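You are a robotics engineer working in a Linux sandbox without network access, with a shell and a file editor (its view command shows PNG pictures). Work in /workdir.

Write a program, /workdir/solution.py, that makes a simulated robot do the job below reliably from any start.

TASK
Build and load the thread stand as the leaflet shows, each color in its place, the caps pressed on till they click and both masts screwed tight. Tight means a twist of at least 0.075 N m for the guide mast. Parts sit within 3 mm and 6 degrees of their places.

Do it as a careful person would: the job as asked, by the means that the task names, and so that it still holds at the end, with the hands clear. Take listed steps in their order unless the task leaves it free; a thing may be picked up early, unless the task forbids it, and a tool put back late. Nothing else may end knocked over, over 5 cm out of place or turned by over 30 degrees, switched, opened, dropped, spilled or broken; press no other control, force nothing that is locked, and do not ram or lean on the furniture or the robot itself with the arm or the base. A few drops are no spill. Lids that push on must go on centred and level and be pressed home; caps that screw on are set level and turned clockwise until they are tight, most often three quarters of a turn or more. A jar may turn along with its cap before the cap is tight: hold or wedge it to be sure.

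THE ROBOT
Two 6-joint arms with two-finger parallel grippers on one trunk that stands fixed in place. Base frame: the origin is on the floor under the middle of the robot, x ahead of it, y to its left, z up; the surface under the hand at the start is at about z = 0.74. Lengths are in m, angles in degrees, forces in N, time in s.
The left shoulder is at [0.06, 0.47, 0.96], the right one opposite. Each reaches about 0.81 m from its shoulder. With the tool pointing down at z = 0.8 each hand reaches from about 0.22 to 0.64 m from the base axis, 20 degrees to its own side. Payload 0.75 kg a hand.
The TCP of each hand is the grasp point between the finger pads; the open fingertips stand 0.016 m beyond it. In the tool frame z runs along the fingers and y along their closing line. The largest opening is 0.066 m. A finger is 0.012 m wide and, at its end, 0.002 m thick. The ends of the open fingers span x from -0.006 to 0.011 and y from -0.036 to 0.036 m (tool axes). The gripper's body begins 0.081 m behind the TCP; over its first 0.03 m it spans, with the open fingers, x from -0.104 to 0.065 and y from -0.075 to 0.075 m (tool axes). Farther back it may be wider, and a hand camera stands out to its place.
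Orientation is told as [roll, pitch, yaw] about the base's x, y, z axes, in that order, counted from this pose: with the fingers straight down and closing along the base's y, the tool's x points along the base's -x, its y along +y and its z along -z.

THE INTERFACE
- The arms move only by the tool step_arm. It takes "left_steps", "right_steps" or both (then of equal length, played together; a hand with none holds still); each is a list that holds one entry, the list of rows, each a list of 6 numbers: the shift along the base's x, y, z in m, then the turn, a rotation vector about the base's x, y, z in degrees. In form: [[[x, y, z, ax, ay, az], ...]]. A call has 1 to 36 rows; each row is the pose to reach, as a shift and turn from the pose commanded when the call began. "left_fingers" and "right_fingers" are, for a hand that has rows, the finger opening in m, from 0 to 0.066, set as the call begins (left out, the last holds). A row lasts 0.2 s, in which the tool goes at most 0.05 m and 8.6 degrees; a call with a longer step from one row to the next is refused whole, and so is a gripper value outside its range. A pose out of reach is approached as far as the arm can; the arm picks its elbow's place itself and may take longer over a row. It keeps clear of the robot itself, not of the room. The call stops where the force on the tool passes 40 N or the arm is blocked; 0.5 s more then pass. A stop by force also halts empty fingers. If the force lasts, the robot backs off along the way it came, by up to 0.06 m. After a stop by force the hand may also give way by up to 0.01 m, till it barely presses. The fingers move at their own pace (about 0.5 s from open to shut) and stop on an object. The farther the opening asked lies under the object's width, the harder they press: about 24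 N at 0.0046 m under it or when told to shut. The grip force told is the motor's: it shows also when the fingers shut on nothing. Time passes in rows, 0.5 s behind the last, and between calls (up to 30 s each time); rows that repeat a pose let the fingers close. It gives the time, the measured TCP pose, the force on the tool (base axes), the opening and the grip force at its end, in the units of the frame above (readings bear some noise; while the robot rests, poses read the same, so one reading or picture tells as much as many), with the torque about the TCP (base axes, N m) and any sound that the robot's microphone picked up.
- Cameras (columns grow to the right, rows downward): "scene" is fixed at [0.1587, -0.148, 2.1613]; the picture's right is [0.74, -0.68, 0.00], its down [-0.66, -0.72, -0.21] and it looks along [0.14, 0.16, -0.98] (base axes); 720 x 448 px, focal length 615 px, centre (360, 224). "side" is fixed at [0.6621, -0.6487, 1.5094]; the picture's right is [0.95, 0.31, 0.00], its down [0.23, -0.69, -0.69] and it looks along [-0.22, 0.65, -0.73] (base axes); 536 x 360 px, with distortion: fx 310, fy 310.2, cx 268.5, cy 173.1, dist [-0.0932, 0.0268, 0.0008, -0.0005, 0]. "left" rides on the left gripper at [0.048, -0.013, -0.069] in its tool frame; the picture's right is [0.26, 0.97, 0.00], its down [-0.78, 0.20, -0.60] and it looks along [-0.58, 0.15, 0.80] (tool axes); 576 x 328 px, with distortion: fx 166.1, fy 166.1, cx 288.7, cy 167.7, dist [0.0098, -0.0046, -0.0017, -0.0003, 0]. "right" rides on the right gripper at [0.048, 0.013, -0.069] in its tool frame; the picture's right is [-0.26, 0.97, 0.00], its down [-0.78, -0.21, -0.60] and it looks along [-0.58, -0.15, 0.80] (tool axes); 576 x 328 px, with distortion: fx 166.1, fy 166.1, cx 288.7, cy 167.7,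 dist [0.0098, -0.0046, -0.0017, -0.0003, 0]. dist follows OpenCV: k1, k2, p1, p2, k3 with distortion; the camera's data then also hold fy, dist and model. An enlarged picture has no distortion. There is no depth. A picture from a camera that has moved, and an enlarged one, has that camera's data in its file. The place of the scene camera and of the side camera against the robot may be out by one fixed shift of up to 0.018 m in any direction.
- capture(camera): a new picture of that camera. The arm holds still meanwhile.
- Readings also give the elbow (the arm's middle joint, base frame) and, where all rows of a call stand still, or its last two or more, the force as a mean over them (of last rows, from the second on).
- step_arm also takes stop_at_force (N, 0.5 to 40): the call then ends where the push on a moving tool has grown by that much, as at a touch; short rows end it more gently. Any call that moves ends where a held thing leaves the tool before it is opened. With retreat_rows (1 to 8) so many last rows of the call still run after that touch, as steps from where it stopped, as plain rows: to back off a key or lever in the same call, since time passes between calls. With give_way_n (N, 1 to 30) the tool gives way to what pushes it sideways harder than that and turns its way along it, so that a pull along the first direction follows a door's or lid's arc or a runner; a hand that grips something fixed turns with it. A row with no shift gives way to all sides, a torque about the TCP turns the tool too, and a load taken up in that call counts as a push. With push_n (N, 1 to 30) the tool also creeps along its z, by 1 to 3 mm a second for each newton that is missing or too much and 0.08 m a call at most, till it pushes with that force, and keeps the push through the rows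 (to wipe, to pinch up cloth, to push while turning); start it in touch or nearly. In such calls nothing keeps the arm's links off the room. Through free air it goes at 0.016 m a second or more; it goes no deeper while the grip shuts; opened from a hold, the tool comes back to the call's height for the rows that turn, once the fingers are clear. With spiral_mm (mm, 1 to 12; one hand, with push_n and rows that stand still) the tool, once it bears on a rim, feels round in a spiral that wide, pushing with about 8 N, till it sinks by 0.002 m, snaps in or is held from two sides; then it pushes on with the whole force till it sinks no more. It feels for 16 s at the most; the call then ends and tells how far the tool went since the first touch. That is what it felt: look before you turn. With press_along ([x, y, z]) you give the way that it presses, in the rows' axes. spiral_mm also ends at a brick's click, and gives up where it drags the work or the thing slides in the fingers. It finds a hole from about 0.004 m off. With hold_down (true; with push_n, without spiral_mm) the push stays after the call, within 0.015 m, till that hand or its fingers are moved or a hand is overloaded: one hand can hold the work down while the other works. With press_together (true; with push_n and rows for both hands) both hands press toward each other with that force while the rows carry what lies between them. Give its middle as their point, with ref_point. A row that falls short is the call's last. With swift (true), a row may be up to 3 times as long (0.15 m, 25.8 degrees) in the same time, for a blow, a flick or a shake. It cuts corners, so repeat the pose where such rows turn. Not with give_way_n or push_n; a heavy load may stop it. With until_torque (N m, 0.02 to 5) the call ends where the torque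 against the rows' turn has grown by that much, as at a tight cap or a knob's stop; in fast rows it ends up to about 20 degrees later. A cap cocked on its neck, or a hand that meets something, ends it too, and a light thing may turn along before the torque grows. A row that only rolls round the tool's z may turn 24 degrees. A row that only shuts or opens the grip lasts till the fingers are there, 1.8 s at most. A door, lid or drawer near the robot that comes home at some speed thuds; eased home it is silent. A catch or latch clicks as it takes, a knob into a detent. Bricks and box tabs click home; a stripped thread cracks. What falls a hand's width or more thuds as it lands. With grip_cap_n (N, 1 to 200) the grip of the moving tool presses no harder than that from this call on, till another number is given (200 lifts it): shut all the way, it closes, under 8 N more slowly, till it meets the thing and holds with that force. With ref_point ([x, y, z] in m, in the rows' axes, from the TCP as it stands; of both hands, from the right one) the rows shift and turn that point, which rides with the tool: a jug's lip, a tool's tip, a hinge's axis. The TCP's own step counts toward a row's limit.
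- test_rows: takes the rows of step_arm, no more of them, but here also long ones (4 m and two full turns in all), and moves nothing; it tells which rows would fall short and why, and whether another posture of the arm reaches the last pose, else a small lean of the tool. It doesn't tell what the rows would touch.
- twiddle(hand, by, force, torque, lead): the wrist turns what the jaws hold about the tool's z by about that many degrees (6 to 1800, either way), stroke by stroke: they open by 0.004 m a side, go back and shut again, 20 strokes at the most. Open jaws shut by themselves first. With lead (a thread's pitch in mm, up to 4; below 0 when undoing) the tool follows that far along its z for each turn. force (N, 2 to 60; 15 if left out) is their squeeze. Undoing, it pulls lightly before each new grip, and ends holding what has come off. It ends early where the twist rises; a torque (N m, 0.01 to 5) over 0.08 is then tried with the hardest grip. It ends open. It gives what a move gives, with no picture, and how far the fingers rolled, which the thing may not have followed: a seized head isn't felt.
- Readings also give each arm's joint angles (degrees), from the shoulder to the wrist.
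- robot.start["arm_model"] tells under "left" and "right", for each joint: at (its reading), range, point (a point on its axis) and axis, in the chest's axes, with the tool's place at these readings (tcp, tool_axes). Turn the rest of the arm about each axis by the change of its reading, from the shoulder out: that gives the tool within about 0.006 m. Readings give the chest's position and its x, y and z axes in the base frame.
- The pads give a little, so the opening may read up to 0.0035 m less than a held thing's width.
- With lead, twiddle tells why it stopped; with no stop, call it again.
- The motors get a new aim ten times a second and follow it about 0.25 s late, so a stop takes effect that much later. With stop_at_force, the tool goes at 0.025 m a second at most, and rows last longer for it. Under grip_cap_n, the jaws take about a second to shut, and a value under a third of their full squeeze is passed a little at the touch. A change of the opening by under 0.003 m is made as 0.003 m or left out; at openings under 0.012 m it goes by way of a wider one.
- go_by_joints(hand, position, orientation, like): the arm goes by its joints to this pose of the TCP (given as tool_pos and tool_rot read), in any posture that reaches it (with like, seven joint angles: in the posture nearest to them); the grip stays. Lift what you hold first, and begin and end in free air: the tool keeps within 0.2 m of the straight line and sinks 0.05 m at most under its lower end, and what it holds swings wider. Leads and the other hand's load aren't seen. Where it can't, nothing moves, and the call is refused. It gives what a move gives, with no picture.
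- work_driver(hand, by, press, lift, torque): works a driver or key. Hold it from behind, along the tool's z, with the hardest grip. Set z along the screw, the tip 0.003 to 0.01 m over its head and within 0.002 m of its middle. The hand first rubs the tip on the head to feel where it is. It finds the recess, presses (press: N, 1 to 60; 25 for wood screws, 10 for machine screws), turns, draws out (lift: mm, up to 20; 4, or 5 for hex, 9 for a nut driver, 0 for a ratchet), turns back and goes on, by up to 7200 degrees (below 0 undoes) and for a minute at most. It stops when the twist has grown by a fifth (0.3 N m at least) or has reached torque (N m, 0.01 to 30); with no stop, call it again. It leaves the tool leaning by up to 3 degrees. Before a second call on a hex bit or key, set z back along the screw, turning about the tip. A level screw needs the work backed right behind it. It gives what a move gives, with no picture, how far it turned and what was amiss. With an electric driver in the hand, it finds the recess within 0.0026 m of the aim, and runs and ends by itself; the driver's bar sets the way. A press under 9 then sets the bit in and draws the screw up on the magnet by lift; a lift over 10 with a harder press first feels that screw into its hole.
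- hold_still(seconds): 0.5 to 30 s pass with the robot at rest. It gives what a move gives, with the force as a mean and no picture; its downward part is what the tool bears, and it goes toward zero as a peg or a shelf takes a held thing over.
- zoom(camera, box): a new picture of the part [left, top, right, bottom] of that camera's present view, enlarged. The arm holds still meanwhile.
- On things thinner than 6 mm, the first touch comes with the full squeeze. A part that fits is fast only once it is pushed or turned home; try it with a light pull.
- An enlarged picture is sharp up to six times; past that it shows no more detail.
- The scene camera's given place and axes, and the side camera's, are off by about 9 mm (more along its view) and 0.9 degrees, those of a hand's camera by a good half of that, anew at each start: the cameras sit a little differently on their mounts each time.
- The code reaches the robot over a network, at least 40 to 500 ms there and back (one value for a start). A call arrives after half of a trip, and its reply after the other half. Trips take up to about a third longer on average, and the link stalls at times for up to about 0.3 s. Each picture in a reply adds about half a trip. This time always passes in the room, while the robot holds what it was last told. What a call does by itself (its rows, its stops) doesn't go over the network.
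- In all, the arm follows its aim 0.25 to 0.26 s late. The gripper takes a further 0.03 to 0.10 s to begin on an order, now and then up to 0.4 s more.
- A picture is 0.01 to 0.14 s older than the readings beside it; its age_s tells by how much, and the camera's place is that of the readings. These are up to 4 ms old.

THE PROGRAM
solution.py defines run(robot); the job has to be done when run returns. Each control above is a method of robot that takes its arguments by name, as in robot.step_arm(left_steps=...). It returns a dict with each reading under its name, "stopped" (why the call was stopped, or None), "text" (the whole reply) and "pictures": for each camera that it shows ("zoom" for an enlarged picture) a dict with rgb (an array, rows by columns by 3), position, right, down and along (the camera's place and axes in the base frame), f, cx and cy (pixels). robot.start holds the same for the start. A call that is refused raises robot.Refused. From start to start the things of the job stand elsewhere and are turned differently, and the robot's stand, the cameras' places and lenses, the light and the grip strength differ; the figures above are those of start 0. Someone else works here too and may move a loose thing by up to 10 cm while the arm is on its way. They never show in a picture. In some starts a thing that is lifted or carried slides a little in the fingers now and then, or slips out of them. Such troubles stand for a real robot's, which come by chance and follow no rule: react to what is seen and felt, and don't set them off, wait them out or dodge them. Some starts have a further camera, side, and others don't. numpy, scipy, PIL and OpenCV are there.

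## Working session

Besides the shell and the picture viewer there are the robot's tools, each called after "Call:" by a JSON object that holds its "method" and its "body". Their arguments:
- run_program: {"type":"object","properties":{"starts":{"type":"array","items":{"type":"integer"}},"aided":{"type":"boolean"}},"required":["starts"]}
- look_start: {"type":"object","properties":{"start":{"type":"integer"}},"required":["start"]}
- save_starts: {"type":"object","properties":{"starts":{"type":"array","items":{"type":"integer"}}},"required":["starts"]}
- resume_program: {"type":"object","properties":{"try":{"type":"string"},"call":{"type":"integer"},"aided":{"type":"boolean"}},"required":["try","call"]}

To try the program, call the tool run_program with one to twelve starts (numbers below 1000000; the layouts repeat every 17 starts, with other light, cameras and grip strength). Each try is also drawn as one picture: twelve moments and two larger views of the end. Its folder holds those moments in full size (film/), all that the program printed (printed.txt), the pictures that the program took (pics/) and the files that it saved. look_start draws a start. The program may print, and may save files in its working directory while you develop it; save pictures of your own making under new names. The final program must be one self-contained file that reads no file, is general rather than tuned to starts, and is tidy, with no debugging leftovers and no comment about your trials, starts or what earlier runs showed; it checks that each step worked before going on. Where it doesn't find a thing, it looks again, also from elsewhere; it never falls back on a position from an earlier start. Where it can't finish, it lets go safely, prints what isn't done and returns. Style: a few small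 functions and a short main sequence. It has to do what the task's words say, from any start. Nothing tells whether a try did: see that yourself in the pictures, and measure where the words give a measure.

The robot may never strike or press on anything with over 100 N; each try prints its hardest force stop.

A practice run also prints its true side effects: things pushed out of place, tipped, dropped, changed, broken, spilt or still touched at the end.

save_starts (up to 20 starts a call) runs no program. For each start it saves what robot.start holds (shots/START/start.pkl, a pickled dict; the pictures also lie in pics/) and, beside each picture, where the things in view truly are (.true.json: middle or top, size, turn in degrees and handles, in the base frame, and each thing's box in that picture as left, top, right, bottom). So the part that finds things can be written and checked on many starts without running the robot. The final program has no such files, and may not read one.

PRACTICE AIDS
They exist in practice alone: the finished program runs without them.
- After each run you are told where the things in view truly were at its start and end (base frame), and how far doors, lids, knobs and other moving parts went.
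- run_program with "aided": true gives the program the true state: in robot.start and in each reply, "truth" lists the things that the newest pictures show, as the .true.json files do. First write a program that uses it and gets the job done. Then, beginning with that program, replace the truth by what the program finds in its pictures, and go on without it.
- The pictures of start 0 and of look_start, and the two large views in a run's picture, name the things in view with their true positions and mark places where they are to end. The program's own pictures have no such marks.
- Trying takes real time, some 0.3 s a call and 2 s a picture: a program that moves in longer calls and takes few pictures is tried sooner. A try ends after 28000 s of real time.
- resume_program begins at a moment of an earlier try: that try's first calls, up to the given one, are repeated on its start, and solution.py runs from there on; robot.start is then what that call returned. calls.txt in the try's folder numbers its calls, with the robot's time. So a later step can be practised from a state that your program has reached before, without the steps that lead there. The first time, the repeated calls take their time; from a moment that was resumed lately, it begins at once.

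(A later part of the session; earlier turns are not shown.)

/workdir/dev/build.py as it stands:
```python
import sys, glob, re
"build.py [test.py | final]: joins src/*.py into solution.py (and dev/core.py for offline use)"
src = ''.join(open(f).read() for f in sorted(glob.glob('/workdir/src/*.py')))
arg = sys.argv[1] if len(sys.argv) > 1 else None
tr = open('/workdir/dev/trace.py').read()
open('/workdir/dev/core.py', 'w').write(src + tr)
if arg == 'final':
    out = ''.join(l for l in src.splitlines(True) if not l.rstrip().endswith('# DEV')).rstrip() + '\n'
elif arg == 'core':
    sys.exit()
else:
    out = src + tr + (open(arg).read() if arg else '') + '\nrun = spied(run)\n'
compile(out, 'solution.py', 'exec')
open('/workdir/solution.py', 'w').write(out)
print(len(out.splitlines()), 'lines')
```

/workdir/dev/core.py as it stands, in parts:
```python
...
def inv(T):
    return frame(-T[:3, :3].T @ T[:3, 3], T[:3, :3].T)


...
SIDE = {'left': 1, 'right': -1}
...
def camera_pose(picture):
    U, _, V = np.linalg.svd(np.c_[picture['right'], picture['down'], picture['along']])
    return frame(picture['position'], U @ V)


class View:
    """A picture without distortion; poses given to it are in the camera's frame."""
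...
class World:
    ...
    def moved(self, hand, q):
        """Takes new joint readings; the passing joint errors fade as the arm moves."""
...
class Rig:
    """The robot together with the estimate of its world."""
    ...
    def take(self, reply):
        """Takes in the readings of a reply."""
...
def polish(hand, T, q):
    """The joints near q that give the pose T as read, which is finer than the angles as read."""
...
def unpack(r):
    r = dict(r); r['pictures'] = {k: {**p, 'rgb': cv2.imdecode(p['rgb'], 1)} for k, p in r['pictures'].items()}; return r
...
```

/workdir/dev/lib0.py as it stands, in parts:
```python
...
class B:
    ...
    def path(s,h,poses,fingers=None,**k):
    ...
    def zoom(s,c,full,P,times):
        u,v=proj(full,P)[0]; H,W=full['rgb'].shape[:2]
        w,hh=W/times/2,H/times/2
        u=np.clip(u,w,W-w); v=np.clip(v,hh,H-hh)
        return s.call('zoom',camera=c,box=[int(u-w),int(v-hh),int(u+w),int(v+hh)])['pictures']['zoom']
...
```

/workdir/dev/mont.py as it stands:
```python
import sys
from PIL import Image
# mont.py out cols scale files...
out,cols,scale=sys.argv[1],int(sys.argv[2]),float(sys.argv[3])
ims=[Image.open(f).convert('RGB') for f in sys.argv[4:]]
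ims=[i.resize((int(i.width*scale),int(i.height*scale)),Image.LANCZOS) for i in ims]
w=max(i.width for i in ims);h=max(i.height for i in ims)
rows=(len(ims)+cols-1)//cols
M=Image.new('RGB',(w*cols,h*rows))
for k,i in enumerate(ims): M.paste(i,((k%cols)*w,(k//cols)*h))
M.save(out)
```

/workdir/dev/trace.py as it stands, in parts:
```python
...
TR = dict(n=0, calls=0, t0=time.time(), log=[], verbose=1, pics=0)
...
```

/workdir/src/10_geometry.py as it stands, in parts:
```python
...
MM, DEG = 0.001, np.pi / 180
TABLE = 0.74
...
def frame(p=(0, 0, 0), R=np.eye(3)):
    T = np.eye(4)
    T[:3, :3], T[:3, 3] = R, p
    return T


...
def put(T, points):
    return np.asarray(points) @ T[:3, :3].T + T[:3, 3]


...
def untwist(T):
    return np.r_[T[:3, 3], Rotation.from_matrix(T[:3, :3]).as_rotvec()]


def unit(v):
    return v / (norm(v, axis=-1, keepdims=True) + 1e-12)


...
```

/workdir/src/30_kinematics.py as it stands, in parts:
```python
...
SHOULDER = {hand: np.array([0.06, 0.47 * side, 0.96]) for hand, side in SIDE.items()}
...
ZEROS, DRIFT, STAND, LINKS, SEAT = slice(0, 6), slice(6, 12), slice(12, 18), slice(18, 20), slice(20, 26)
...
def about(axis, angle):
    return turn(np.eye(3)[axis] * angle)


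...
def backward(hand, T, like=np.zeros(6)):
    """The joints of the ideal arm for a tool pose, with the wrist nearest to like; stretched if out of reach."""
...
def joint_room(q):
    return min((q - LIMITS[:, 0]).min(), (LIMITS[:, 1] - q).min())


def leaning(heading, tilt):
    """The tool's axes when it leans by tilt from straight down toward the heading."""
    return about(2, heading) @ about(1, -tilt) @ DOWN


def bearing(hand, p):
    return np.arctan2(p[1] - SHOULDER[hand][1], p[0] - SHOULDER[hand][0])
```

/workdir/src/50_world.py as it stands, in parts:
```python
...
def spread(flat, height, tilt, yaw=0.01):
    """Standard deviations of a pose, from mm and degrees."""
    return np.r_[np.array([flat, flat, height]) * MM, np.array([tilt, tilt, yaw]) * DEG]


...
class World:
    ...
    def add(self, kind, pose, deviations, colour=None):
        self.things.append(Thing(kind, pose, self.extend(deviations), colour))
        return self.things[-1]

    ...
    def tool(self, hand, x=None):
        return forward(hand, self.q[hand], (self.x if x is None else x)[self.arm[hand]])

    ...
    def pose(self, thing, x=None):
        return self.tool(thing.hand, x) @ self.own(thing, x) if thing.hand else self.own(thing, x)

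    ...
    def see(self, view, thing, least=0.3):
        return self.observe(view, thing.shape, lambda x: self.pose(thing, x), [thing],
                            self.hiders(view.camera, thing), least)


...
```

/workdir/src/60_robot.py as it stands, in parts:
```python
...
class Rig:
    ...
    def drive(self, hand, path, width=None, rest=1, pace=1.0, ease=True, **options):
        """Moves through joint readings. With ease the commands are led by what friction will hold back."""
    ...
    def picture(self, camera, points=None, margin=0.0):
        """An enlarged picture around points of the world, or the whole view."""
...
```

View /workdir/start0/pics/000_side.png

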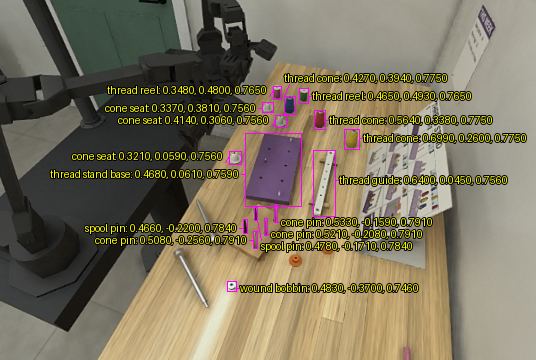

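View /workdir/start0/pics/000_scene.png

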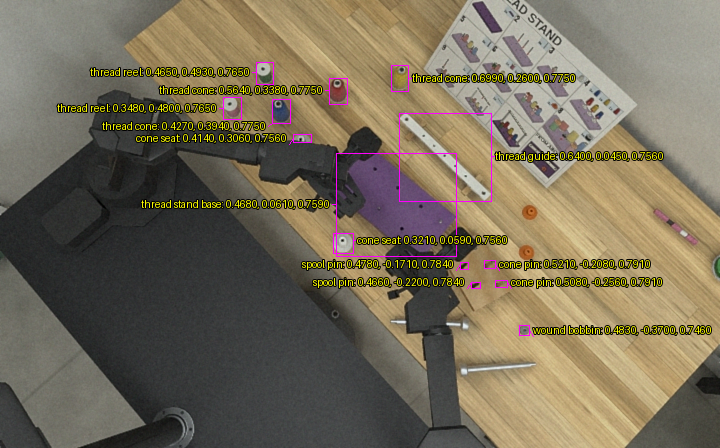

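```bash
cd /workdir; python3 dev/build.py core; cat > dev/replay.py <<'E'
import sys; sys.path.insert(0,'/workdir/dev')
from core import *
import core
KIND={'thread stand base':'base','thread guide':'guide','cone pin':'cone pin','spool pin':'spool pin','cone seat':'seat','thread cone':'cone','thread reel':'reel','wound bobbin':'bobbin'}
class Fake:
    def __init__(s,start): s.start=start
def load(run):
    log=pickle.load(open(f'/workdir/runs/{run}/log.pkl','rb'))
    return log
def views(log):
    "yields (index, rig, view)"
    rig=Rig(Fake(unpack(log[0][2]))); w=rig.world
    yield 0,rig,None
    for i,(name,args,r) in enumerate(log[1:],1):
        if name=='zoom':
            p=unpack(r)['pictures']['zoom']; c=args['camera']
            if c in SIDE: w.moved(c,polish(c,camera_pose(p)@inv(w.mount[c]),w.q[c]))
            yield i,rig,View(c,p)
        elif 'left_tool_pos' in r: rig.take(r)
E
python3 - <<'E'
import sys; sys.path.insert(0,'/workdir/dev')
from replay import *
log=load('010_start2')
for t in log[0][2]['truth']: print({k:v for k,v in t.items() if k not in('box','boxes')})
print([(i,n,a.get('camera'),a.get('box')) for i,(n,a,r) in enumerate(log) if n=='zoom'])
E
```

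```text
{'name': 'thread stand base', 'centre': [0.465, 0.05, 0.759], 'size': [0.3, 0.14, 0.038], 'yaw': -90.0, 'tilt': 0, 'foot_top_z': [0.74, 0.778]}
{'name': 'cone pin', 'centre': [0.5, -0.17, 0.791], 'size': [0.008, 0.008, 0.09], 'yaw': -90.0, 'tilt': 0, 'foot_top_z': [0.746, 0.836]}
{'name': 'cone seat', 'centre': [0.321, 0.301, 0.756], 'size': [0.046, 0.046, 0.032], 'yaw': 116.0, 'tilt': 0, 'foot_top_z': [0.74, 0.772]}
{'name': 'thread cone', 'centre': [0.62, 0.218, 0.775], 'size': [0.043, 0.041, 0.07], 'yaw': -53.0, 'tilt': 0, 'foot_top_z': [0.74, 0.81]}
{'name': 'cone pin', 'centre': [0.5, -0.22, 0.791], 'size': [0.008, 0.008, 0.09], 'yaw': -90.0, 'tilt': 0, 'foot_top_z': [0.746, 0.836]}
{'name': 'cone seat', 'centre': [0.418, 0.387, 0.756], 'size': [0.046, 0.046, 0.032], 'yaw': 137.0, 'tilt': 0, 'foot_top_z': [0.74, 0.772]}
{'name': 'thread cone', 'centre': [0.592, 0.506, 0.775], 'size': [0.043, 0.041, 0.07], 'yaw': -158.0, 'tilt': 0, 'foot_top_z': [0.74, 0.81]}
{'name': 'cone pin', 'centre': [0.5, -0.27, 0.791], 'size': [0.008, 0.008, 0.09], 'yaw': -90.0, 'tilt': 0, 'foot_top_z': [0.746, 0.836]}
{'name': 'cone seat', 'centre': [0.407, 0.547, 0.756], 'size': [0.046, 0.046, 0.032], 'yaw': -123.0, 'tilt': 0, 'foot_top_z': [0.74, 0.772]}
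{'name': 'thread cone', 'centre': [0.45, 0.292, 0.775], 'size': [0.043, 0.041, 0.07], 'yaw': -114.0, 'tilt': 0, 'foot_top_z': [0.74, 0.81]}
{'name': 'spool pin', 'centre': [0.45, -0.195, 0.784], 'size': [0.008, 0.008, 0.076], 'yaw': -90.0, 'tilt': 0, 'foot_top_z': [0.746, 0.822]}
{'name': 'thread reel', 'centre': [0.318, 0.201, 0.765], 'size': [0.034, 0.032, 0.05], 'yaw': 161.0, 'tilt': 0, 'foot_top_z': [0.74, 0.79]}
{'name': 'spool pin', 'centre': [0.45, -0.245, 0.784], 'size': [0.008, 0.008, 0.076], 'yaw': -90.0, 'tilt': 0, 'foot_top_z': [0.746, 0.822]}
{'name': 'thread reel', 'centre': [0.305, 0.106, 0.765], 'size': [0.034, 0.032, 0.05], 'yaw': 148.0, 'tilt': 0, 'foot_top_z': [0.74, 0.79]}
{'name': 'wound bobbin', 'centre': [0.594, -0.255, 0.746], 'size': [0.021, 0.02, 0.012], 'yaw': -88.0, 'tilt': 0, 'foot_top_z': [0.74, 0.752]}
{'name': 'thread guide', 'centre': [0.602, -0.007, 0.756], 'size': [0.284, 0.022, 0.009], 'yaw': -86.0, 'tilt': 0, 'foot_top_z': [0.752, 0.761]}
[(2, 'zoom', 'left', [173, 102, 385, 223]), (4, 'zoom', 'left', [213, 122, 355, 203]), (7, 'zoom', 'right', [193, 102, 402, 221]), (9, 'zoom', 'right', [223, 121, 363, 201]), (11, 'zoom', 'scene', [0, 0, 720, 448]), (12, 'zoom', 'scene', [448, 329, 639, 448]), (13, 'zoom', 'scene', [343, 263, 555, 395]), (14, 'zoom', 'scene', [257, 201, 463, 329]), (15, 'zoom', 'scene', [176, 142, 376, 267]), (16, 'zoom', 'scene', [99, 87, 294, 208]), (17, 'zoom', 'scene', [489, 251, 700, 382]), (18, 'zoom', 'scene', [400, 189, 604, 316]), (19, 'zoom', 'scene', [315, 131, 514, 255]), (20, 'zoom', 'scene', [235, 76, 428, 196]), (21, 'zoom', 'scene', [159, 24, 347, 141]), (22, 'zoom', 'scene', [348, 19, 572, 158]), (24, 'zoom', 'left', [166, 0, 475, 176]), (26, 'zoom', 'left', [0, 0, 428, 244]), (28, 'zoom', 'left', [141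, 0, 512, 211]), (30, 'zoom', 'left', [134, 0, 576, 251]), (32, 'zoom', 'left', [64, 0, 488, 241]), (34, 'zoom', 'left', [51, 0, 350, 170]), (37, 'zoom', 'right', [113, 0, 404, 166]), (39, 'zoom', 'right', [151, 0, 562, 234]), (41, 'zoom', 'right', [78, 0, 452, 213]), (43, 'zoom', 'right', [0, 0, 426, 242]), (45, 'zoom', 'right', [77, 0, 503, 243]), (47, 'zoom', 'right', [237, 0, 514, 158])]
```

```bash
cd /workdir; mkdir -p pics/a; rm -f pics/a/*; cat > /tmp/t1.py <<'E'
import sys; sys.path.insert(0,'/workdir/dev')
from replay import *
TR['dir']='/workdir/pics/a/'
log=load('010_start2')
t0=time.time()
for i,rig,v in views(log):
    w=rig.world
    if v is None:
        base=w.add('base',frame([.465+.005,.05-.004,TABLE],about(2,1*DEG)),spread(8,2,.1,2)); continue
    if i>=24 or i in (14,):
        w.see(v,base,.2)
        print(i,'base',untwist(w.pose(base))/np.r_[[MM]*3,[DEG]*3], time.time()-t0)
for h in SIDE:
    e=w.x[w.arm[h]]; sd=np.sqrt(np.diag(w.P))[w.arm[h]]
    for a in (e,sd): print(h,'zeros',a[ZEROS]/DEG,'stand',a[STAND][:3]/MM,a[STAND][3:]/DEG,'links',a[LINKS]/MM,'seat',a[SEAT][:3]/MM,a[SEAT][3:]/DEG)
E
python3 /tmp/t1.py; python3 dev/mont.py pics/m.png 3 0.8 pics/a/see_00{01,02,03,05,08,09,10,12,13}.jpg
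```

```text
   see 1 scene base f2151 n284 share 0.85 sur 1.9 d[-22.7 7.5 -5.0] r[0.8 0.1 0.2]
14 base [464.44  41.94 739.84   0.03  -0.02   1.16] 0.39634203910827637
   see 2 left base f309 n240 share 0.76 sur 2.3 d[5.6 22.0 -11.4] r[2.1 1.2 -2.8]
24 base [469.96  45.66 739.78   0.03  -0.02   0.57] 0.6111404895782471
   see 3 left base f214 n198 share 0.76 sur 1.5 d[-4.3 3.5 -1.2] r[-0.1 0.4 -0.1]
26 base [468.04  46.07 739.77   0.03  -0.02   0.73] 0.6882228851318359
   see 4 left base f255 n152 share 0.79 sur 0.8 d[0.3 -1.3 0.3] r[-0.0 -0.2 -0.1]
28 base [468.37  45.98 739.66   0.03  -0.02   0.62] 0.7602832317352295
   see 5 left base f208 n222 share 0.78 sur 1.3 d[1.2 -2.7 0.3] r[-0.4 0.1 -0.1]
30 base [469.07  46.42 739.73   0.03  -0.02   0.43] 0.8343462944030762
   see 6 left base f224 n148 share 0.78 sur 1.3 d[-0.2 1.6 0.5] r[0.0 -0.0 -0.1]
32 base [468.97  46.5  739.84   0.03  -0.02   0.43] 0.8964602947235107
   see 7 left base f316 n213 share 0.77 sur 0.8 d[-0.2 0.1 -0.3] r[0.0 -0.1 -0.0]
34 base [468.98  46.27 739.84   0.04  -0.02   0.44] 0.9568617343902588
   see 8 right base f328 n249 share 0.75 sur 1.7 d[0.8 -12.2 -9.5] r[-4.6 -0.9 3.5]
37 base [470.25  48.64 739.91   0.03  -0.02   0.58] 1.1488709449768066
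   see 9 right base f226 n196 share 0.79 sur 1.2 d[-0.1 -1.1 0.4] r[-0.3 -0.5 0.0]
39 base [470.54  49.08 740.01   0.03  -0.02   0.66] 1.2247631549835205
   see 10 right base f254 n155 share 0.80 sur 1.3 d[-0.1 2.1 1.5] r[0.3 -0.1 0.4]
41 base [470.8   49.42 739.82   0.03  -0.03   0.66] 1.2953195571899414
   see 11 right base f216 n232 share 0.82 sur 1.0 d[0.4 0.3 0.2] r[0.1 -0.2 -0.1]
43 base [470.49  49.46 739.69   0.04  -0.03   0.61] 1.358856201171875
   see 12 right base f222 n176 share 0.80 sur 2.0 d[-1.1 -2.3 0.6] r[-0.0 0.3 0.1]
45 base [470.17  49.48 739.88   0.03  -0.03   0.53] 1.416978359222412
   see 13 right base f341 n230 share 0.81 sur 1.2 d[0.3 0.1 -0.4] r[-0.0 -0.2 0.0]
47 base [470.25  49.54 739.91   0.03  -0.03   0.53] 1.4788455963134766
left zeros [-0.02  0.08 -0.18  1.16 -1.84 -3.19] stand [-4.49 -4.4  -0.25] [-0.04 -0.01 -0.  ] links [0.16 0.38] seat [-5.85  1.95 -6.55] [-0.2  -0.2  -0.16]
left zeros [0.52 0.51 0.48 0.21 0.15 0.58] stand [5.65 5.02 3.39] [0.26 0.24 0.29] links [1.39 1.22] seat [0.95 1.47 1.26] [0.15 0.33 0.41]
right zeros [-0.38  0.13 -0.42  2.51 -2.97  2.58] stand [-2.13 -6.54 -1.02] [ 0.1   0.1  -0.03] links [-0.37 -0.3 ] seat [ 2.45  1.55 -1.65] [ 0.36 -0.16 -0.08]
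right zeros [0.52 0.53 0.47 0.19 0.17 0.58] stand [5.67 5.   3.52] [0.26 0.24 0.29] links [1.3  1.16] seat [0.91 1.58 1.38] [0.15 0.33 0.41]
```

View /workdir/pics/m.png

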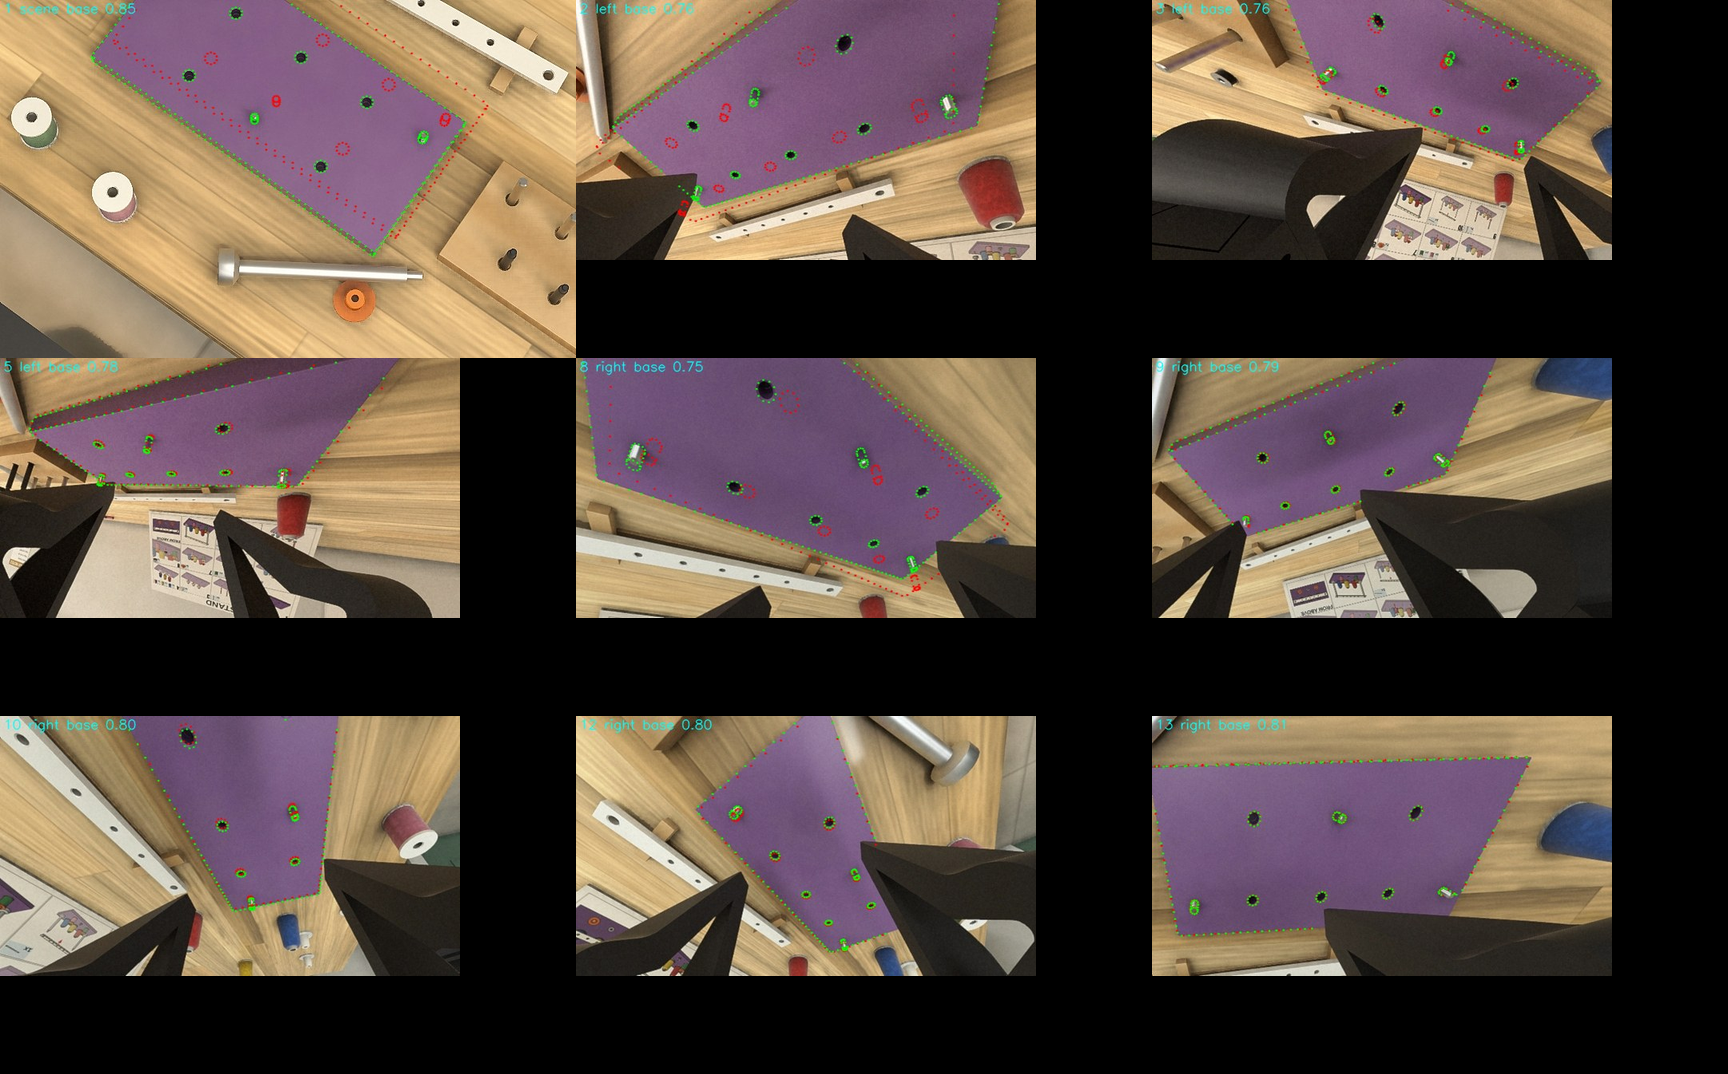

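```bash
cd /workdir; cat > dev/t_collect.py <<'E'
def run(robot):
    TR['verbose']=0
    rig=Rig(robot); w=rig.world
    truth=[t for t in robot.start['truth'] if t['name']=='thread stand base'][0]
    for h,s in SIDE.items():
        for wd in (.066,.02):
            rig.drive(h,[w.q[h]],width=wd,rest=3)
            rig.picture(h,put(w.tool(h),[[0,-wd/2-.01,0],[0,wd/2+.01,0],[0,0,.02]]),.012)
        rig.drive(h,[np.array([-s*90,-35,130,0,85,0])*DEG],width=.066)
    H,W=rig.lens['scene']['rgb'].shape[:2]
    for i in range(3):
        for j in range(3):
            robot.zoom(camera='scene',box=[i*W//3,j*H//3,(i+1)*W//3,(j+1)*H//3])
    c=np.array(truth['centre'])
    rig.picture('scene',np.array([[.87,truth['centre'][1],.85]]),.17)
    for h,s in SIDE.items():
        for head,tilt,dist,dy in ((0,25,.17,0),(50,20,.15,.05),(-45,20,.15,0)):
            R=leaning(bearing(h,c)+s*head*DEG,tilt*DEG); T=frame(c+[0,s*dy,0]-R@[.0,0,dist],R)
            while joint_room(backward(h,T))<0: T[:3,3]+=.01*unit(SHOULDER[h]-T[:3,3])
            rig.drive(h,[backward(h,T)],rest=2)
            rig.picture(h,c+np.array([[x,y,0] for x in (-.07,.07) for y in (-.15,.15)]),.02)
        rig.picture(h,np.array([[.87,truth['centre'][1],.85]]),.17)
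        rig.drive(h,[np.array([-s*90,-35,130,0,85,0])*DEG])
E
python3 dev/build.py dev/t_collect.py
```

```text
744 lines
```

Call:
{"method": "run_program", "body": {"starts": [17,18,19,20,21,22,23,24,25], "aided": true}}

```text
start 17: the program ran to its end; ended at 48 s after 36 calls; force stops 0; side effects: none; picture: runs/011_start17/film.png
truly, at the start (base frame, m): thread stand base middle [0.468, 0.061, 0.759], turned -84.0 degrees; cone pin middle [0.533, -0.159, 0.791], turned -104.0 degrees; cone seat middle [0.414, 0.306, 0.756], turned 6.0 degrees; thread cone middle [0.564, 0.338, 0.775], turned 146.0 degrees; cone pin middle [0.521, -0.208, 0.791], turned -104.0 degrees; cone seat middle [0.321, 0.059, 0.756], turned 83.0 degrees; thread cone middle [0.699, 0.26, 0.775], turned -1.0 degrees; cone pin middle [0.508, -0.256, 0.791], turned -104.0 degrees; cone seat middle [0.337, 0.381, 0.756], turned 1.0 degrees; thread cone middle [0.427, 0.394, 0.775], turned 168.0 degrees; spool pin middle [0.478, -0.171, 0.784], turned -104.0 degrees; thread reel middle [0.465, 0.493, 0.765], turned 62.0 degrees; spool pin middle [0.466, -0.22, 0.784], turned -104.0 degrees; thread reel middle [0.348, 0.48, 0.765], turned -20.0 degrees; wound bobbin middle [0.483, -0.37, 0.746], turned 80.0 degrees; thread guide middle [0.64, 0.045, 0.756], turned -89.0 degrees
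truly, at the end (base frame, m): thread stand base middle [0.468, 0.061, 0.759], turned -84.0 degrees; cone pin middle [0.533, -0.159, 0.791], turned -104.0 degrees; cone seat middle [0.414, 0.306, 0.756], turned 6.0 degrees; thread cone middle [0.564, 0.338, 0.775], turned 146.0 degrees; cone pin middle [0.521, -0.208, 0.791], turned -104.0 degrees; cone seat middle [0.321, 0.059, 0.756], turned 83.0 degrees; thread cone middle [0.699, 0.26, 0.775], turned -1.0 degrees; cone pin middle [0.508, -0.256, 0.791], turned -104.0 degrees; cone seat middle [0.337, 0.381, 0.756], turned 1.0 degrees; thread cone middle [0.427, 0.394, 0.775], turned 168.0 degrees; spool pin middle [0.478, -0.171, 0.784], turned -104.0 degrees; thread reel middle [0.465, 0.493, 0.765], turned 62.0 degrees; spool pin middle [0.466, -0.22, 0.784], turned -104.0 degrees; thread reel middle [0.348, 0.48, 0.765], turned -20.0 degrees; wound bobbin middle [0.483, -0.37, 0.746], turned 80.0 degrees; thread guide middle [0.64, 0.045, 0.756], turned -89.0 degrees
real time 38 s, cpu 1 s, calls 36

start 18: the program ran to its end; ended at 47 s after 36 calls; force stops 0; side effects: none; picture: runs/011_start18/film.png
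truly, at the start (base frame, m): thread stand base middle [0.468, -0.067, 0.759], turned -86.0 degrees; cone pin middle [0.537, -0.292, 0.791], turned -98.0 degrees; cone seat middle [0.313, -0.073, 0.756], turned 101.0 degrees; thread cone middle [0.563, 0.15, 0.775], turned -128.0 degrees; cone pin middle [0.53, -0.342, 0.791], turned -98.0 degrees; cone seat middle [0.519, 0.311, 0.756], turned -73.0 degrees; thread cone middle [0.392, 0.209, 0.775], turned -57.0 degrees; cone pin middle [0.523, -0.391, 0.791], turned -98.0 degrees; cone seat middle [0.352, 0.389, 0.756], turned 32.0 degrees; thread cone middle [0.701, -0.107, 0.775], turned -55.0 degrees; spool pin middle [0.484, -0.31, 0.784], turned -98.0 degrees; thread reel middle [0.307, 0.097, 0.765], turned 27.0 degrees; spool pin middle [0.477, -0.36, 0.784], turned -98.0 degrees; thread reel middle [0.334, 0.008, 0.765], turned -139.0 degrees; wound bobbin middle [0.405, -0.358, 0.746], turned -63.0 degrees; thread guide middle [0.604, -0.097, 0.756], turned -87.0 degrees
truly, at the end (base frame, m): thread stand base middle [0.468, -0.067, 0.759], turned -86.0 degrees; cone pin middle [0.537, -0.292, 0.791], turned -98.0 degrees; cone seat middle [0.313, -0.073, 0.756], turned 101.0 degrees; thread cone middle [0.563, 0.15, 0.775], turned -128.0 degrees; cone pin middle [0.53, -0.342, 0.791], turned -98.0 degrees; cone seat middle [0.519, 0.311, 0.756], turned -73.0 degrees; thread cone middle [0.392, 0.209, 0.775], turned -57.0 degrees; cone pin middle [0.523, -0.391, 0.791], turned -98.0 degrees; cone seat middle [0.352, 0.389, 0.756], turned 32.0 degrees; thread cone middle [0.701, -0.107, 0.775], turned -55.0 degrees; spool pin middle [0.484, -0.31, 0.784], turned -98.0 degrees; thread reel middle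 [0.307, 0.097, 0.765], turned 27.0 degrees; spool pin middle [0.477, -0.36, 0.784], turned -98.0 degrees; thread reel middle [0.334, 0.008, 0.765], turned -139.0 degrees; wound bobbin middle [0.405, -0.358, 0.746], turned -63.0 degrees; thread guide middle [0.604, -0.097, 0.756], turned -87.0 degrees
real time 32 s, cpu 1 s, calls 36

start 19: the program ran to its end; ended at 50 s after 36 calls; force stops 0; side effects: none; picture: runs/011_start19/film.png
truly, at the start (base frame, m): thread stand base middle [0.465, 0.05, 0.759], turned -90.0 degrees; cone pin middle [0.5, -0.17, 0.791], turned -90.0 degrees; cone seat middle [0.321, 0.301, 0.756], turned 116.0 degrees; thread cone middle [0.62, 0.218, 0.775], turned -53.0 degrees; cone pin middle [0.5, -0.22, 0.791], turned -90.0 degrees; cone seat middle [0.418, 0.387, 0.756], turned 137.0 degrees; thread cone middle [0.592, 0.506, 0.775], turned -158.0 degrees; cone pin middle [0.5, -0.27, 0.791], turned -90.0 degrees; cone seat middle [0.407, 0.547, 0.756], turned -123.0 degrees; thread cone middle [0.45, 0.292, 0.775], turned -114.0 degrees; spool pin middle [0.45, -0.195, 0.784], turned -90.0 degrees; thread reel middle [0.318, 0.201, 0.765], turned 161.0 degrees; spool pin middle [0.45, -0.245, 0.784], turned -90.0 degrees; thread reel middle [0.305, 0.106, 0.765], turned 148.0 degrees; wound bobbin middle [0.594, -0.255, 0.746], turned -88.0 degrees; thread guide middle [0.602, -0.007, 0.756], turned -86.0 degrees
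truly, at the end (base frame, m): thread stand base middle [0.465, 0.05, 0.759], turned -90.0 degrees; cone pin middle [0.5, -0.17, 0.791], turned -90.0 degrees; cone seat middle [0.321, 0.301, 0.756], turned 116.0 degrees; thread cone middle [0.62, 0.218, 0.775], turned -53.0 degrees; cone pin middle [0.5, -0.22, 0.791], turned -90.0 degrees; cone seat middle [0.418, 0.387, 0.756], turned 137.0 degrees; thread cone middle [0.592, 0.506, 0.775], turned -158.0 degrees; cone pin middle [0.5, -0.27, 0.791], turned -90.0 degrees; cone seat middle [0.407, 0.547, 0.756], turned -123.0 degrees; thread cone middle [0.45, 0.292, 0.775], turned -114.0 degrees; spool pin middle [0.45, -0.195, 0.784], turned -90.0 degrees; thread reel middle [0.318, 0.201, 0.765], turned 161.0 degrees; spool pin middle [0.45, -0.245, 0.784], turned -90.0 degrees; thread reel middle [0.305, 0.106, 0.765], turned 148.0 degrees; wound bobbin middle [0.594, -0.255, 0.746], turned -88.0 degrees; thread guide middle [0.602, -0.007, 0.756], turned -86.0 degrees
real time 40 s, cpu 1 s, calls 36

start 20: the program ran to its end; ended at 52 s after 36 calls; force stops 0; side effects: none; picture: runs/011_start20/film.png
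truly, at the start (base frame, m): thread stand base middle [0.473, -0.047, 0.759], turned -90.0 degrees; cone pin middle [0.49, -0.255, 0.791], turned -91.0 degrees; cone seat middle [0.433, 0.23, 0.756], turned 53.0 degrees; thread cone middle [0.36, -0.009, 0.775], turned 11.0 degrees; cone pin middle [0.489, -0.305, 0.791], turned -91.0 degrees; cone seat middle [0.388, 0.34, 0.756], turned -22.0 degrees; thread cone middle [0.582, 0.299, 0.775], turned 3.0 degrees; cone pin middle [0.489, -0.355, 0.791], turned -91.0 degrees; cone seat middle [0.309, 0.239, 0.756], turned -41.0 degrees; thread cone middle [0.46, 0.435, 0.775], turned 47.0 degrees; spool pin middle [0.44, -0.28, 0.784], turned -91.0 degrees; thread reel middle [0.515, 0.296, 0.765], turned -108.0 degrees; spool pin middle [0.439, -0.33, 0.784], turned -91.0 degrees; thread reel middle [0.343, 0.165, 0.765], turned 139.0 degrees; wound bobbin middle [0.317, -0.355, 0.746], turned -176.0 degrees; thread guide middle [0.616, -0.02, 0.756], turned -78.0 degrees
truly, at the end (base frame, m): thread stand base middle [0.473, -0.047, 0.759], turned -90.0 degrees; cone pin middle [0.49, -0.255, 0.791], turned -91.0 degrees; cone seat middle [0.433, 0.23, 0.756], turned 53.0 degrees; thread cone middle [0.36, -0.009, 0.775], turned 11.0 degrees; cone pin middle [0.489, -0.305, 0.791], turned -91.0 degrees; cone seat middle [0.388, 0.34, 0.756], turned -22.0 degrees; thread cone middle [0.582, 0.299, 0.775], turned 3.0 degrees; cone pin middle [0.489, -0.355, 0.791], turned -91.0 degrees; cone seat middle [0.309, 0.239, 0.756], turned -41.0 degrees; thread cone middle [0.46, 0.435, 0.775], turned 47.0 degrees; spool pin middle [0.44, -0.28, 0.784], turned -91.0 degrees; thread reel middle [0.515, 0.296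, 0.765], turned -108.0 degrees; spool pin middle [0.439, -0.33, 0.784], turned -91.0 degrees; thread reel middle [0.343, 0.165, 0.765], turned 139.0 degrees; wound bobbin middle [0.317, -0.355, 0.746], turned -176.0 degrees; thread guide middle [0.616, -0.02, 0.756], turned -78.0 degrees
real time 41 s, cpu 1 s, calls 36

start 21: the program ran to its end; ended at 53 s after 36 calls; force stops 0; side effects: none; picture: runs/011_start21/film.png
truly, at the start (base frame, m): thread stand base middle [0.475, -0.008, 0.759], turned 89.0 degrees; cone pin middle [0.503, -0.231, 0.791], turned -95.0 degrees; cone seat middle [0.324, -0.126, 0.756], turned 158.0 degrees; thread cone middle [0.35, 0.432, 0.775], turned -129.0 degrees; cone pin middle [0.498, -0.28, 0.791], turned -95.0 degrees; cone seat middle [0.56, 0.476, 0.756], turned -155.0 degrees; thread cone middle [0.515, 0.274, 0.775], turned -5.0 degrees; cone pin middle [0.494, -0.33, 0.791], turned -95.0 degrees; cone seat middle [0.302, 0.201, 0.756], turned -23.0 degrees; thread cone middle [0.386, 0.29, 0.775], turned -9.0 degrees; spool pin middle [0.451, -0.251, 0.784], turned -95.0 degrees; thread reel middle [0.581, 0.391, 0.765], turned -177.0 degrees; spool pin middle [0.447, -0.301, 0.784], turned -95.0 degrees; thread reel middle [0.584, 0.18, 0.765], turned -104.0 degrees; wound bobbin middle [0.675, -0.215, 0.746], turned 77.0 degrees; thread guide middle [0.617, -0.019, 0.756], turned -80.0 degrees
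truly, at the end (base frame, m): thread stand base middle [0.475, -0.008, 0.759], turned 89.0 degrees; cone pin middle [0.503, -0.231, 0.791], turned -95.0 degrees; cone seat middle [0.324, -0.126, 0.756], turned 158.0 degrees; thread cone middle [0.35, 0.432, 0.775], turned -129.0 degrees; cone pin middle [0.498, -0.28, 0.791], turned -95.0 degrees; cone seat middle [0.56, 0.476, 0.756], turned -155.0 degrees; thread cone middle [0.515, 0.274, 0.775], turned -5.0 degrees; cone pin middle [0.494, -0.33, 0.791], turned -95.0 degrees; cone seat middle [0.302, 0.201, 0.756], turned -23.0 degrees; thread cone middle [0.386, 0.29, 0.775], turned -9.0 degrees; spool pin middle [0.451, -0.251, 0.784], turned -95.0 degrees; thread reel middle [0.581, 0.391, 0.765], turned -177.0 degrees; spool pin middle [0.447, -0.301, 0.784], turned -95.0 degrees; thread reel middle [0.584, 0.18, 0.765], turned -104.0 degrees; wound bobbin middle [0.675, -0.215, 0.746], turned 77.0 degrees; thread guide middle [0.617, -0.019, 0.756], turned -80.0 degrees
real time 41 s, cpu 1 s, calls 36

start 22: the program ran to its end; ended at 49 s after 36 calls; force stops 0; side effects: none; picture: runs/011_start22/film.png
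truly, at the start (base frame, m): thread stand base middle [0.47, -0.112, 0.759], turned -90.0 degrees; cone pin middle [0.49, -0.344, 0.791], turned -92.0 degrees; cone seat middle [0.389, 0.142, 0.756], turned -122.0 degrees; thread cone middle [0.651, 0.109, 0.775], turned 107.0 degrees; cone pin middle [0.489, -0.394, 0.791], turned -92.0 degrees; cone seat middle [0.351, 0.22, 0.756], turned 94.0 degrees; thread cone middle [0.499, 0.18, 0.775], turned 117.0 degrees; cone pin middle [0.487, -0.444, 0.791], turned -92.0 degrees; cone seat middle [0.565, 0.304, 0.756], turned 52.0 degrees; thread cone middle [0.467, 0.095, 0.775], turned 151.0 degrees; spool pin middle [0.44, -0.367, 0.784], turned -92.0 degrees; thread reel middle [0.312, 0.357, 0.765], turned 6.0 degrees; spool pin middle [0.438, -0.417, 0.784], turned -92.0 degrees; thread reel middle [0.615, 0.206, 0.765], turned 52.0 degrees; wound bobbin middle [0.686, -0.35, 0.746], turned 55.0 degrees; thread guide middle [0.616, -0.084, 0.756], turned -105.0 degrees
truly, at the end (base frame, m): thread stand base middle [0.47, -0.112, 0.759], turned -90.0 degrees; cone pin middle [0.49, -0.344, 0.791], turned -92.0 degrees; cone seat middle [0.389, 0.142, 0.756], turned -122.0 degrees; thread cone middle [0.651, 0.109, 0.775], turned 107.0 degrees; cone pin middle [0.489, -0.394, 0.791], turned -92.0 degrees; cone seat middle [0.351, 0.22, 0.756], turned 94.0 degrees; thread cone middle [0.499, 0.18, 0.775], turned 117.0 degrees; cone pin middle [0.487, -0.444, 0.791], turned -92.0 degrees; cone seat middle [0.565, 0.304, 0.756], turned 52.0 degrees; thread cone middle [0.467, 0.095, 0.775], turned 151.0 degrees; spool pin middle [0.44, -0.367, 0.784], turned -92.0 degrees; thread reel middle [0.312,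 0.357, 0.765], turned 6.0 degrees; spool pin middle [0.438, -0.417, 0.784], turned -92.0 degrees; thread reel middle [0.615, 0.206, 0.765], turned 52.0 degrees; wound bobbin middle [0.686, -0.35, 0.746], turned 55.0 degrees; thread guide middle [0.616, -0.084, 0.756], turned -105.0 degrees
real time 34 s, cpu 1 s, calls 36

start 23: the program ran to its end; ended at 47 s after 36 calls; force stops 0; side effects: none; picture: runs/011_start23/film.png
truly, at the start (base frame, m): thread stand base middle [0.471, -0.091, 0.759], turned -87.0 degrees; cone pin middle [0.443, -0.293, 0.791], turned -73.0 degrees; cone seat middle [0.333, 0.167, 0.756], turned -47.0 degrees; thread cone middle [0.715, 0.135, 0.775], turned -92.0 degrees; cone pin middle [0.458, -0.341, 0.791], turned -73.0 degrees; cone seat middle [0.314, 0.026, 0.756], turned -49.0 degrees; thread cone middle [0.565, 0.257, 0.775], turned -136.0 degrees; cone pin middle [0.472, -0.389, 0.791], turned -73.0 degrees; cone seat middle [0.489, 0.392, 0.756], turned 170.0 degrees; thread cone middle [0.352, 0.333, 0.775], turned -111.0 degrees; spool pin middle [0.403, -0.331, 0.784], turned -73.0 degrees; thread reel middle [0.634, 0.131, 0.765], turned -159.0 degrees; spool pin middle [0.417, -0.379, 0.784], turned -73.0 degrees; thread reel middle [0.357, -0.175, 0.765], turned -83.0 degrees; wound bobbin middle [0.296, -0.139, 0.746], turned -19.0 degrees; thread guide middle [0.604, -0.09, 0.756], turned -91.0 degrees
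truly, at the end (base frame, m): thread stand base middle [0.471, -0.091, 0.759], turned -87.0 degrees; cone pin middle [0.443, -0.293, 0.791], turned -73.0 degrees; cone seat middle [0.333, 0.167, 0.756], turned -47.0 degrees; thread cone middle [0.715, 0.135, 0.775], turned -92.0 degrees; cone pin middle [0.458, -0.341, 0.791], turned -73.0 degrees; cone seat middle [0.314, 0.026, 0.756], turned -49.0 degrees; thread cone middle [0.565, 0.257, 0.775], turned -136.0 degrees; cone pin middle [0.472, -0.389, 0.791], turned -73.0 degrees; cone seat middle [0.489, 0.392, 0.756], turned 170.0 degrees; thread cone middle [0.352, 0.333, 0.775], turned -111.0 degrees; spool pin middle [0.403, -0.331, 0.784], turned -73.0 degrees; thread reel middle [0.634, 0.131, 0.765], turned -159.0 degrees; spool pin middle [0.417, -0.379, 0.784], turned -73.0 degrees; thread reel middle [0.357, -0.175, 0.765], turned -83.0 degrees; wound bobbin middle [0.296, -0.139, 0.746], turned -19.0 degrees; thread guide middle [0.604, -0.09, 0.756], turned -91.0 degrees
real time 34 s, cpu 1 s, calls 36

start 24: the program ran to its end; ended at 42 s after 36 calls; force stops 0; side effects: none; picture: runs/011_start24/film.png
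truly, at the start (base frame, m): thread stand base middle [0.47, 0.039, 0.759], turned -96.0 degrees; cone pin middle [0.535, -0.167, 0.791], turned -83.0 degrees; cone seat middle [0.619, 0.351, 0.756], turned 0.0 degrees; thread cone middle [0.314, 0.063, 0.775], turned -85.0 degrees; cone pin middle [0.541, -0.217, 0.791], turned -83.0 degrees; cone seat middle [0.385, 0.331, 0.756], turned -37.0 degrees; thread cone middle [0.338, 0.203, 0.775], turned -59.0 degrees; cone pin middle [0.547, -0.266, 0.791], turned -83.0 degrees; cone seat middle [0.352, 0.477, 0.756], turned 51.0 degrees; thread cone middle [0.527, 0.265, 0.775], turned 176.0 degrees; spool pin middle [0.489, -0.198, 0.784], turned -83.0 degrees; thread reel middle [0.709, 0.215, 0.765], turned 89.0 degrees; spool pin middle [0.495, -0.248, 0.784], turned -83.0 degrees; thread reel middle [0.624, 0.242, 0.765], turned 55.0 degrees; wound bobbin middle [0.454, -0.425, 0.746], turned 140.0 degrees; thread guide middle [0.641, -0.033, 0.756], turned -100.0 degrees
truly, at the end (base frame, m): thread stand base middle [0.47, 0.039, 0.759], turned -96.0 degrees; cone pin middle [0.535, -0.167, 0.791], turned -83.0 degrees; cone seat middle [0.619, 0.351, 0.756], turned 0.0 degrees; thread cone middle [0.314, 0.063, 0.775], turned -85.0 degrees; cone pin middle [0.541, -0.217, 0.791], turned -83.0 degrees; cone seat middle [0.385, 0.331, 0.756], turned -37.0 degrees; thread cone middle [0.338, 0.203, 0.775], turned -59.0 degrees; cone pin middle [0.547, -0.266, 0.791], turned -83.0 degrees; cone seat middle [0.352, 0.477, 0.756], turned 51.0 degrees; thread cone middle [0.527, 0.265, 0.775], turned 176.0 degrees; spool pin middle [0.489, -0.198, 0.784], turned -83.0 degrees; thread reel middle [0.709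, 0.215, 0.765], turned 89.0 degrees; spool pin middle [0.495, -0.248, 0.784], turned -83.0 degrees; thread reel middle [0.624, 0.242, 0.765], turned 55.0 degrees; wound bobbin middle [0.454, -0.425, 0.746], turned 140.0 degrees; thread guide middle [0.641, -0.033, 0.756], turned -100.0 degrees
real time 31 s, cpu 1 s, calls 36

start 25: the program ran to its end; ended at 41 s after 36 calls; force stops 0; side effects: none; picture: runs/011_start25/film.png
truly, at the start (base frame, m): thread stand base middle [0.475, -0.112, 0.759], turned -89.0 degrees; cone pin middle [0.504, -0.313, 0.791], turned -91.0 degrees; cone seat middle [0.322, 0.061, 0.756], turned -141.0 degrees; thread cone middle [0.347, -0.083, 0.775], turned 138.0 degrees; cone pin middle [0.503, -0.363, 0.791], turned -91.0 degrees; cone seat middle [0.405, 0.36, 0.756], turned 118.0 degrees; thread cone middle [0.429, 0.118, 0.775], turned 162.0 degrees; cone pin middle [0.502, -0.413, 0.791], turned -91.0 degrees; cone seat middle [0.354, 0.14, 0.756], turned 63.0 degrees; thread cone middle [0.308, 0.265, 0.775], turned -35.0 degrees; spool pin middle [0.454, -0.337, 0.784], turned -91.0 degrees; thread reel middle [0.542, 0.247, 0.765], turned -25.0 degrees; spool pin middle [0.453, -0.387, 0.784], turned -91.0 degrees; thread reel middle [0.518, 0.093, 0.765], turned -133.0 degrees; wound bobbin middle [0.46, -0.469, 0.746], turned 147.0 degrees; thread guide middle [0.598, -0.085, 0.756], turned -92.0 degrees
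truly, at the end (base frame, m): thread stand base middle [0.475, -0.112, 0.759], turned -89.0 degrees; cone pin middle [0.504, -0.313, 0.791], turned -91.0 degrees; cone seat middle [0.322, 0.061, 0.756], turned -141.0 degrees; thread cone middle [0.347, -0.083, 0.775], turned 138.0 degrees; cone pin middle [0.503, -0.363, 0.791], turned -91.0 degrees; cone seat middle [0.405, 0.36, 0.756], turned 118.0 degrees; thread cone middle [0.429, 0.118, 0.775], turned 162.0 degrees; cone pin middle [0.502, -0.413, 0.791], turned -91.0 degrees; cone seat middle [0.354, 0.14, 0.756], turned 63.0 degrees; thread cone middle [0.308, 0.265, 0.775], turned -35.0 degrees; spool pin middle [0.454, -0.337, 0.784], turned -91.0 degrees; thread reel middle [0.542, 0.247, 0.765], turned -25.0 degrees; spool pin middle [0.453, -0.387, 0.784], turned -91.0 degrees; thread reel middle [0.518, 0.093, 0.765], turned -133.0 degrees; wound bobbin middle [0.46, -0.469, 0.746], turned 147.0 degrees; thread guide middle [0.598, -0.085, 0.756], turned -92.0 degrees
real time 31 s, cpu 1 s, calls 36
```

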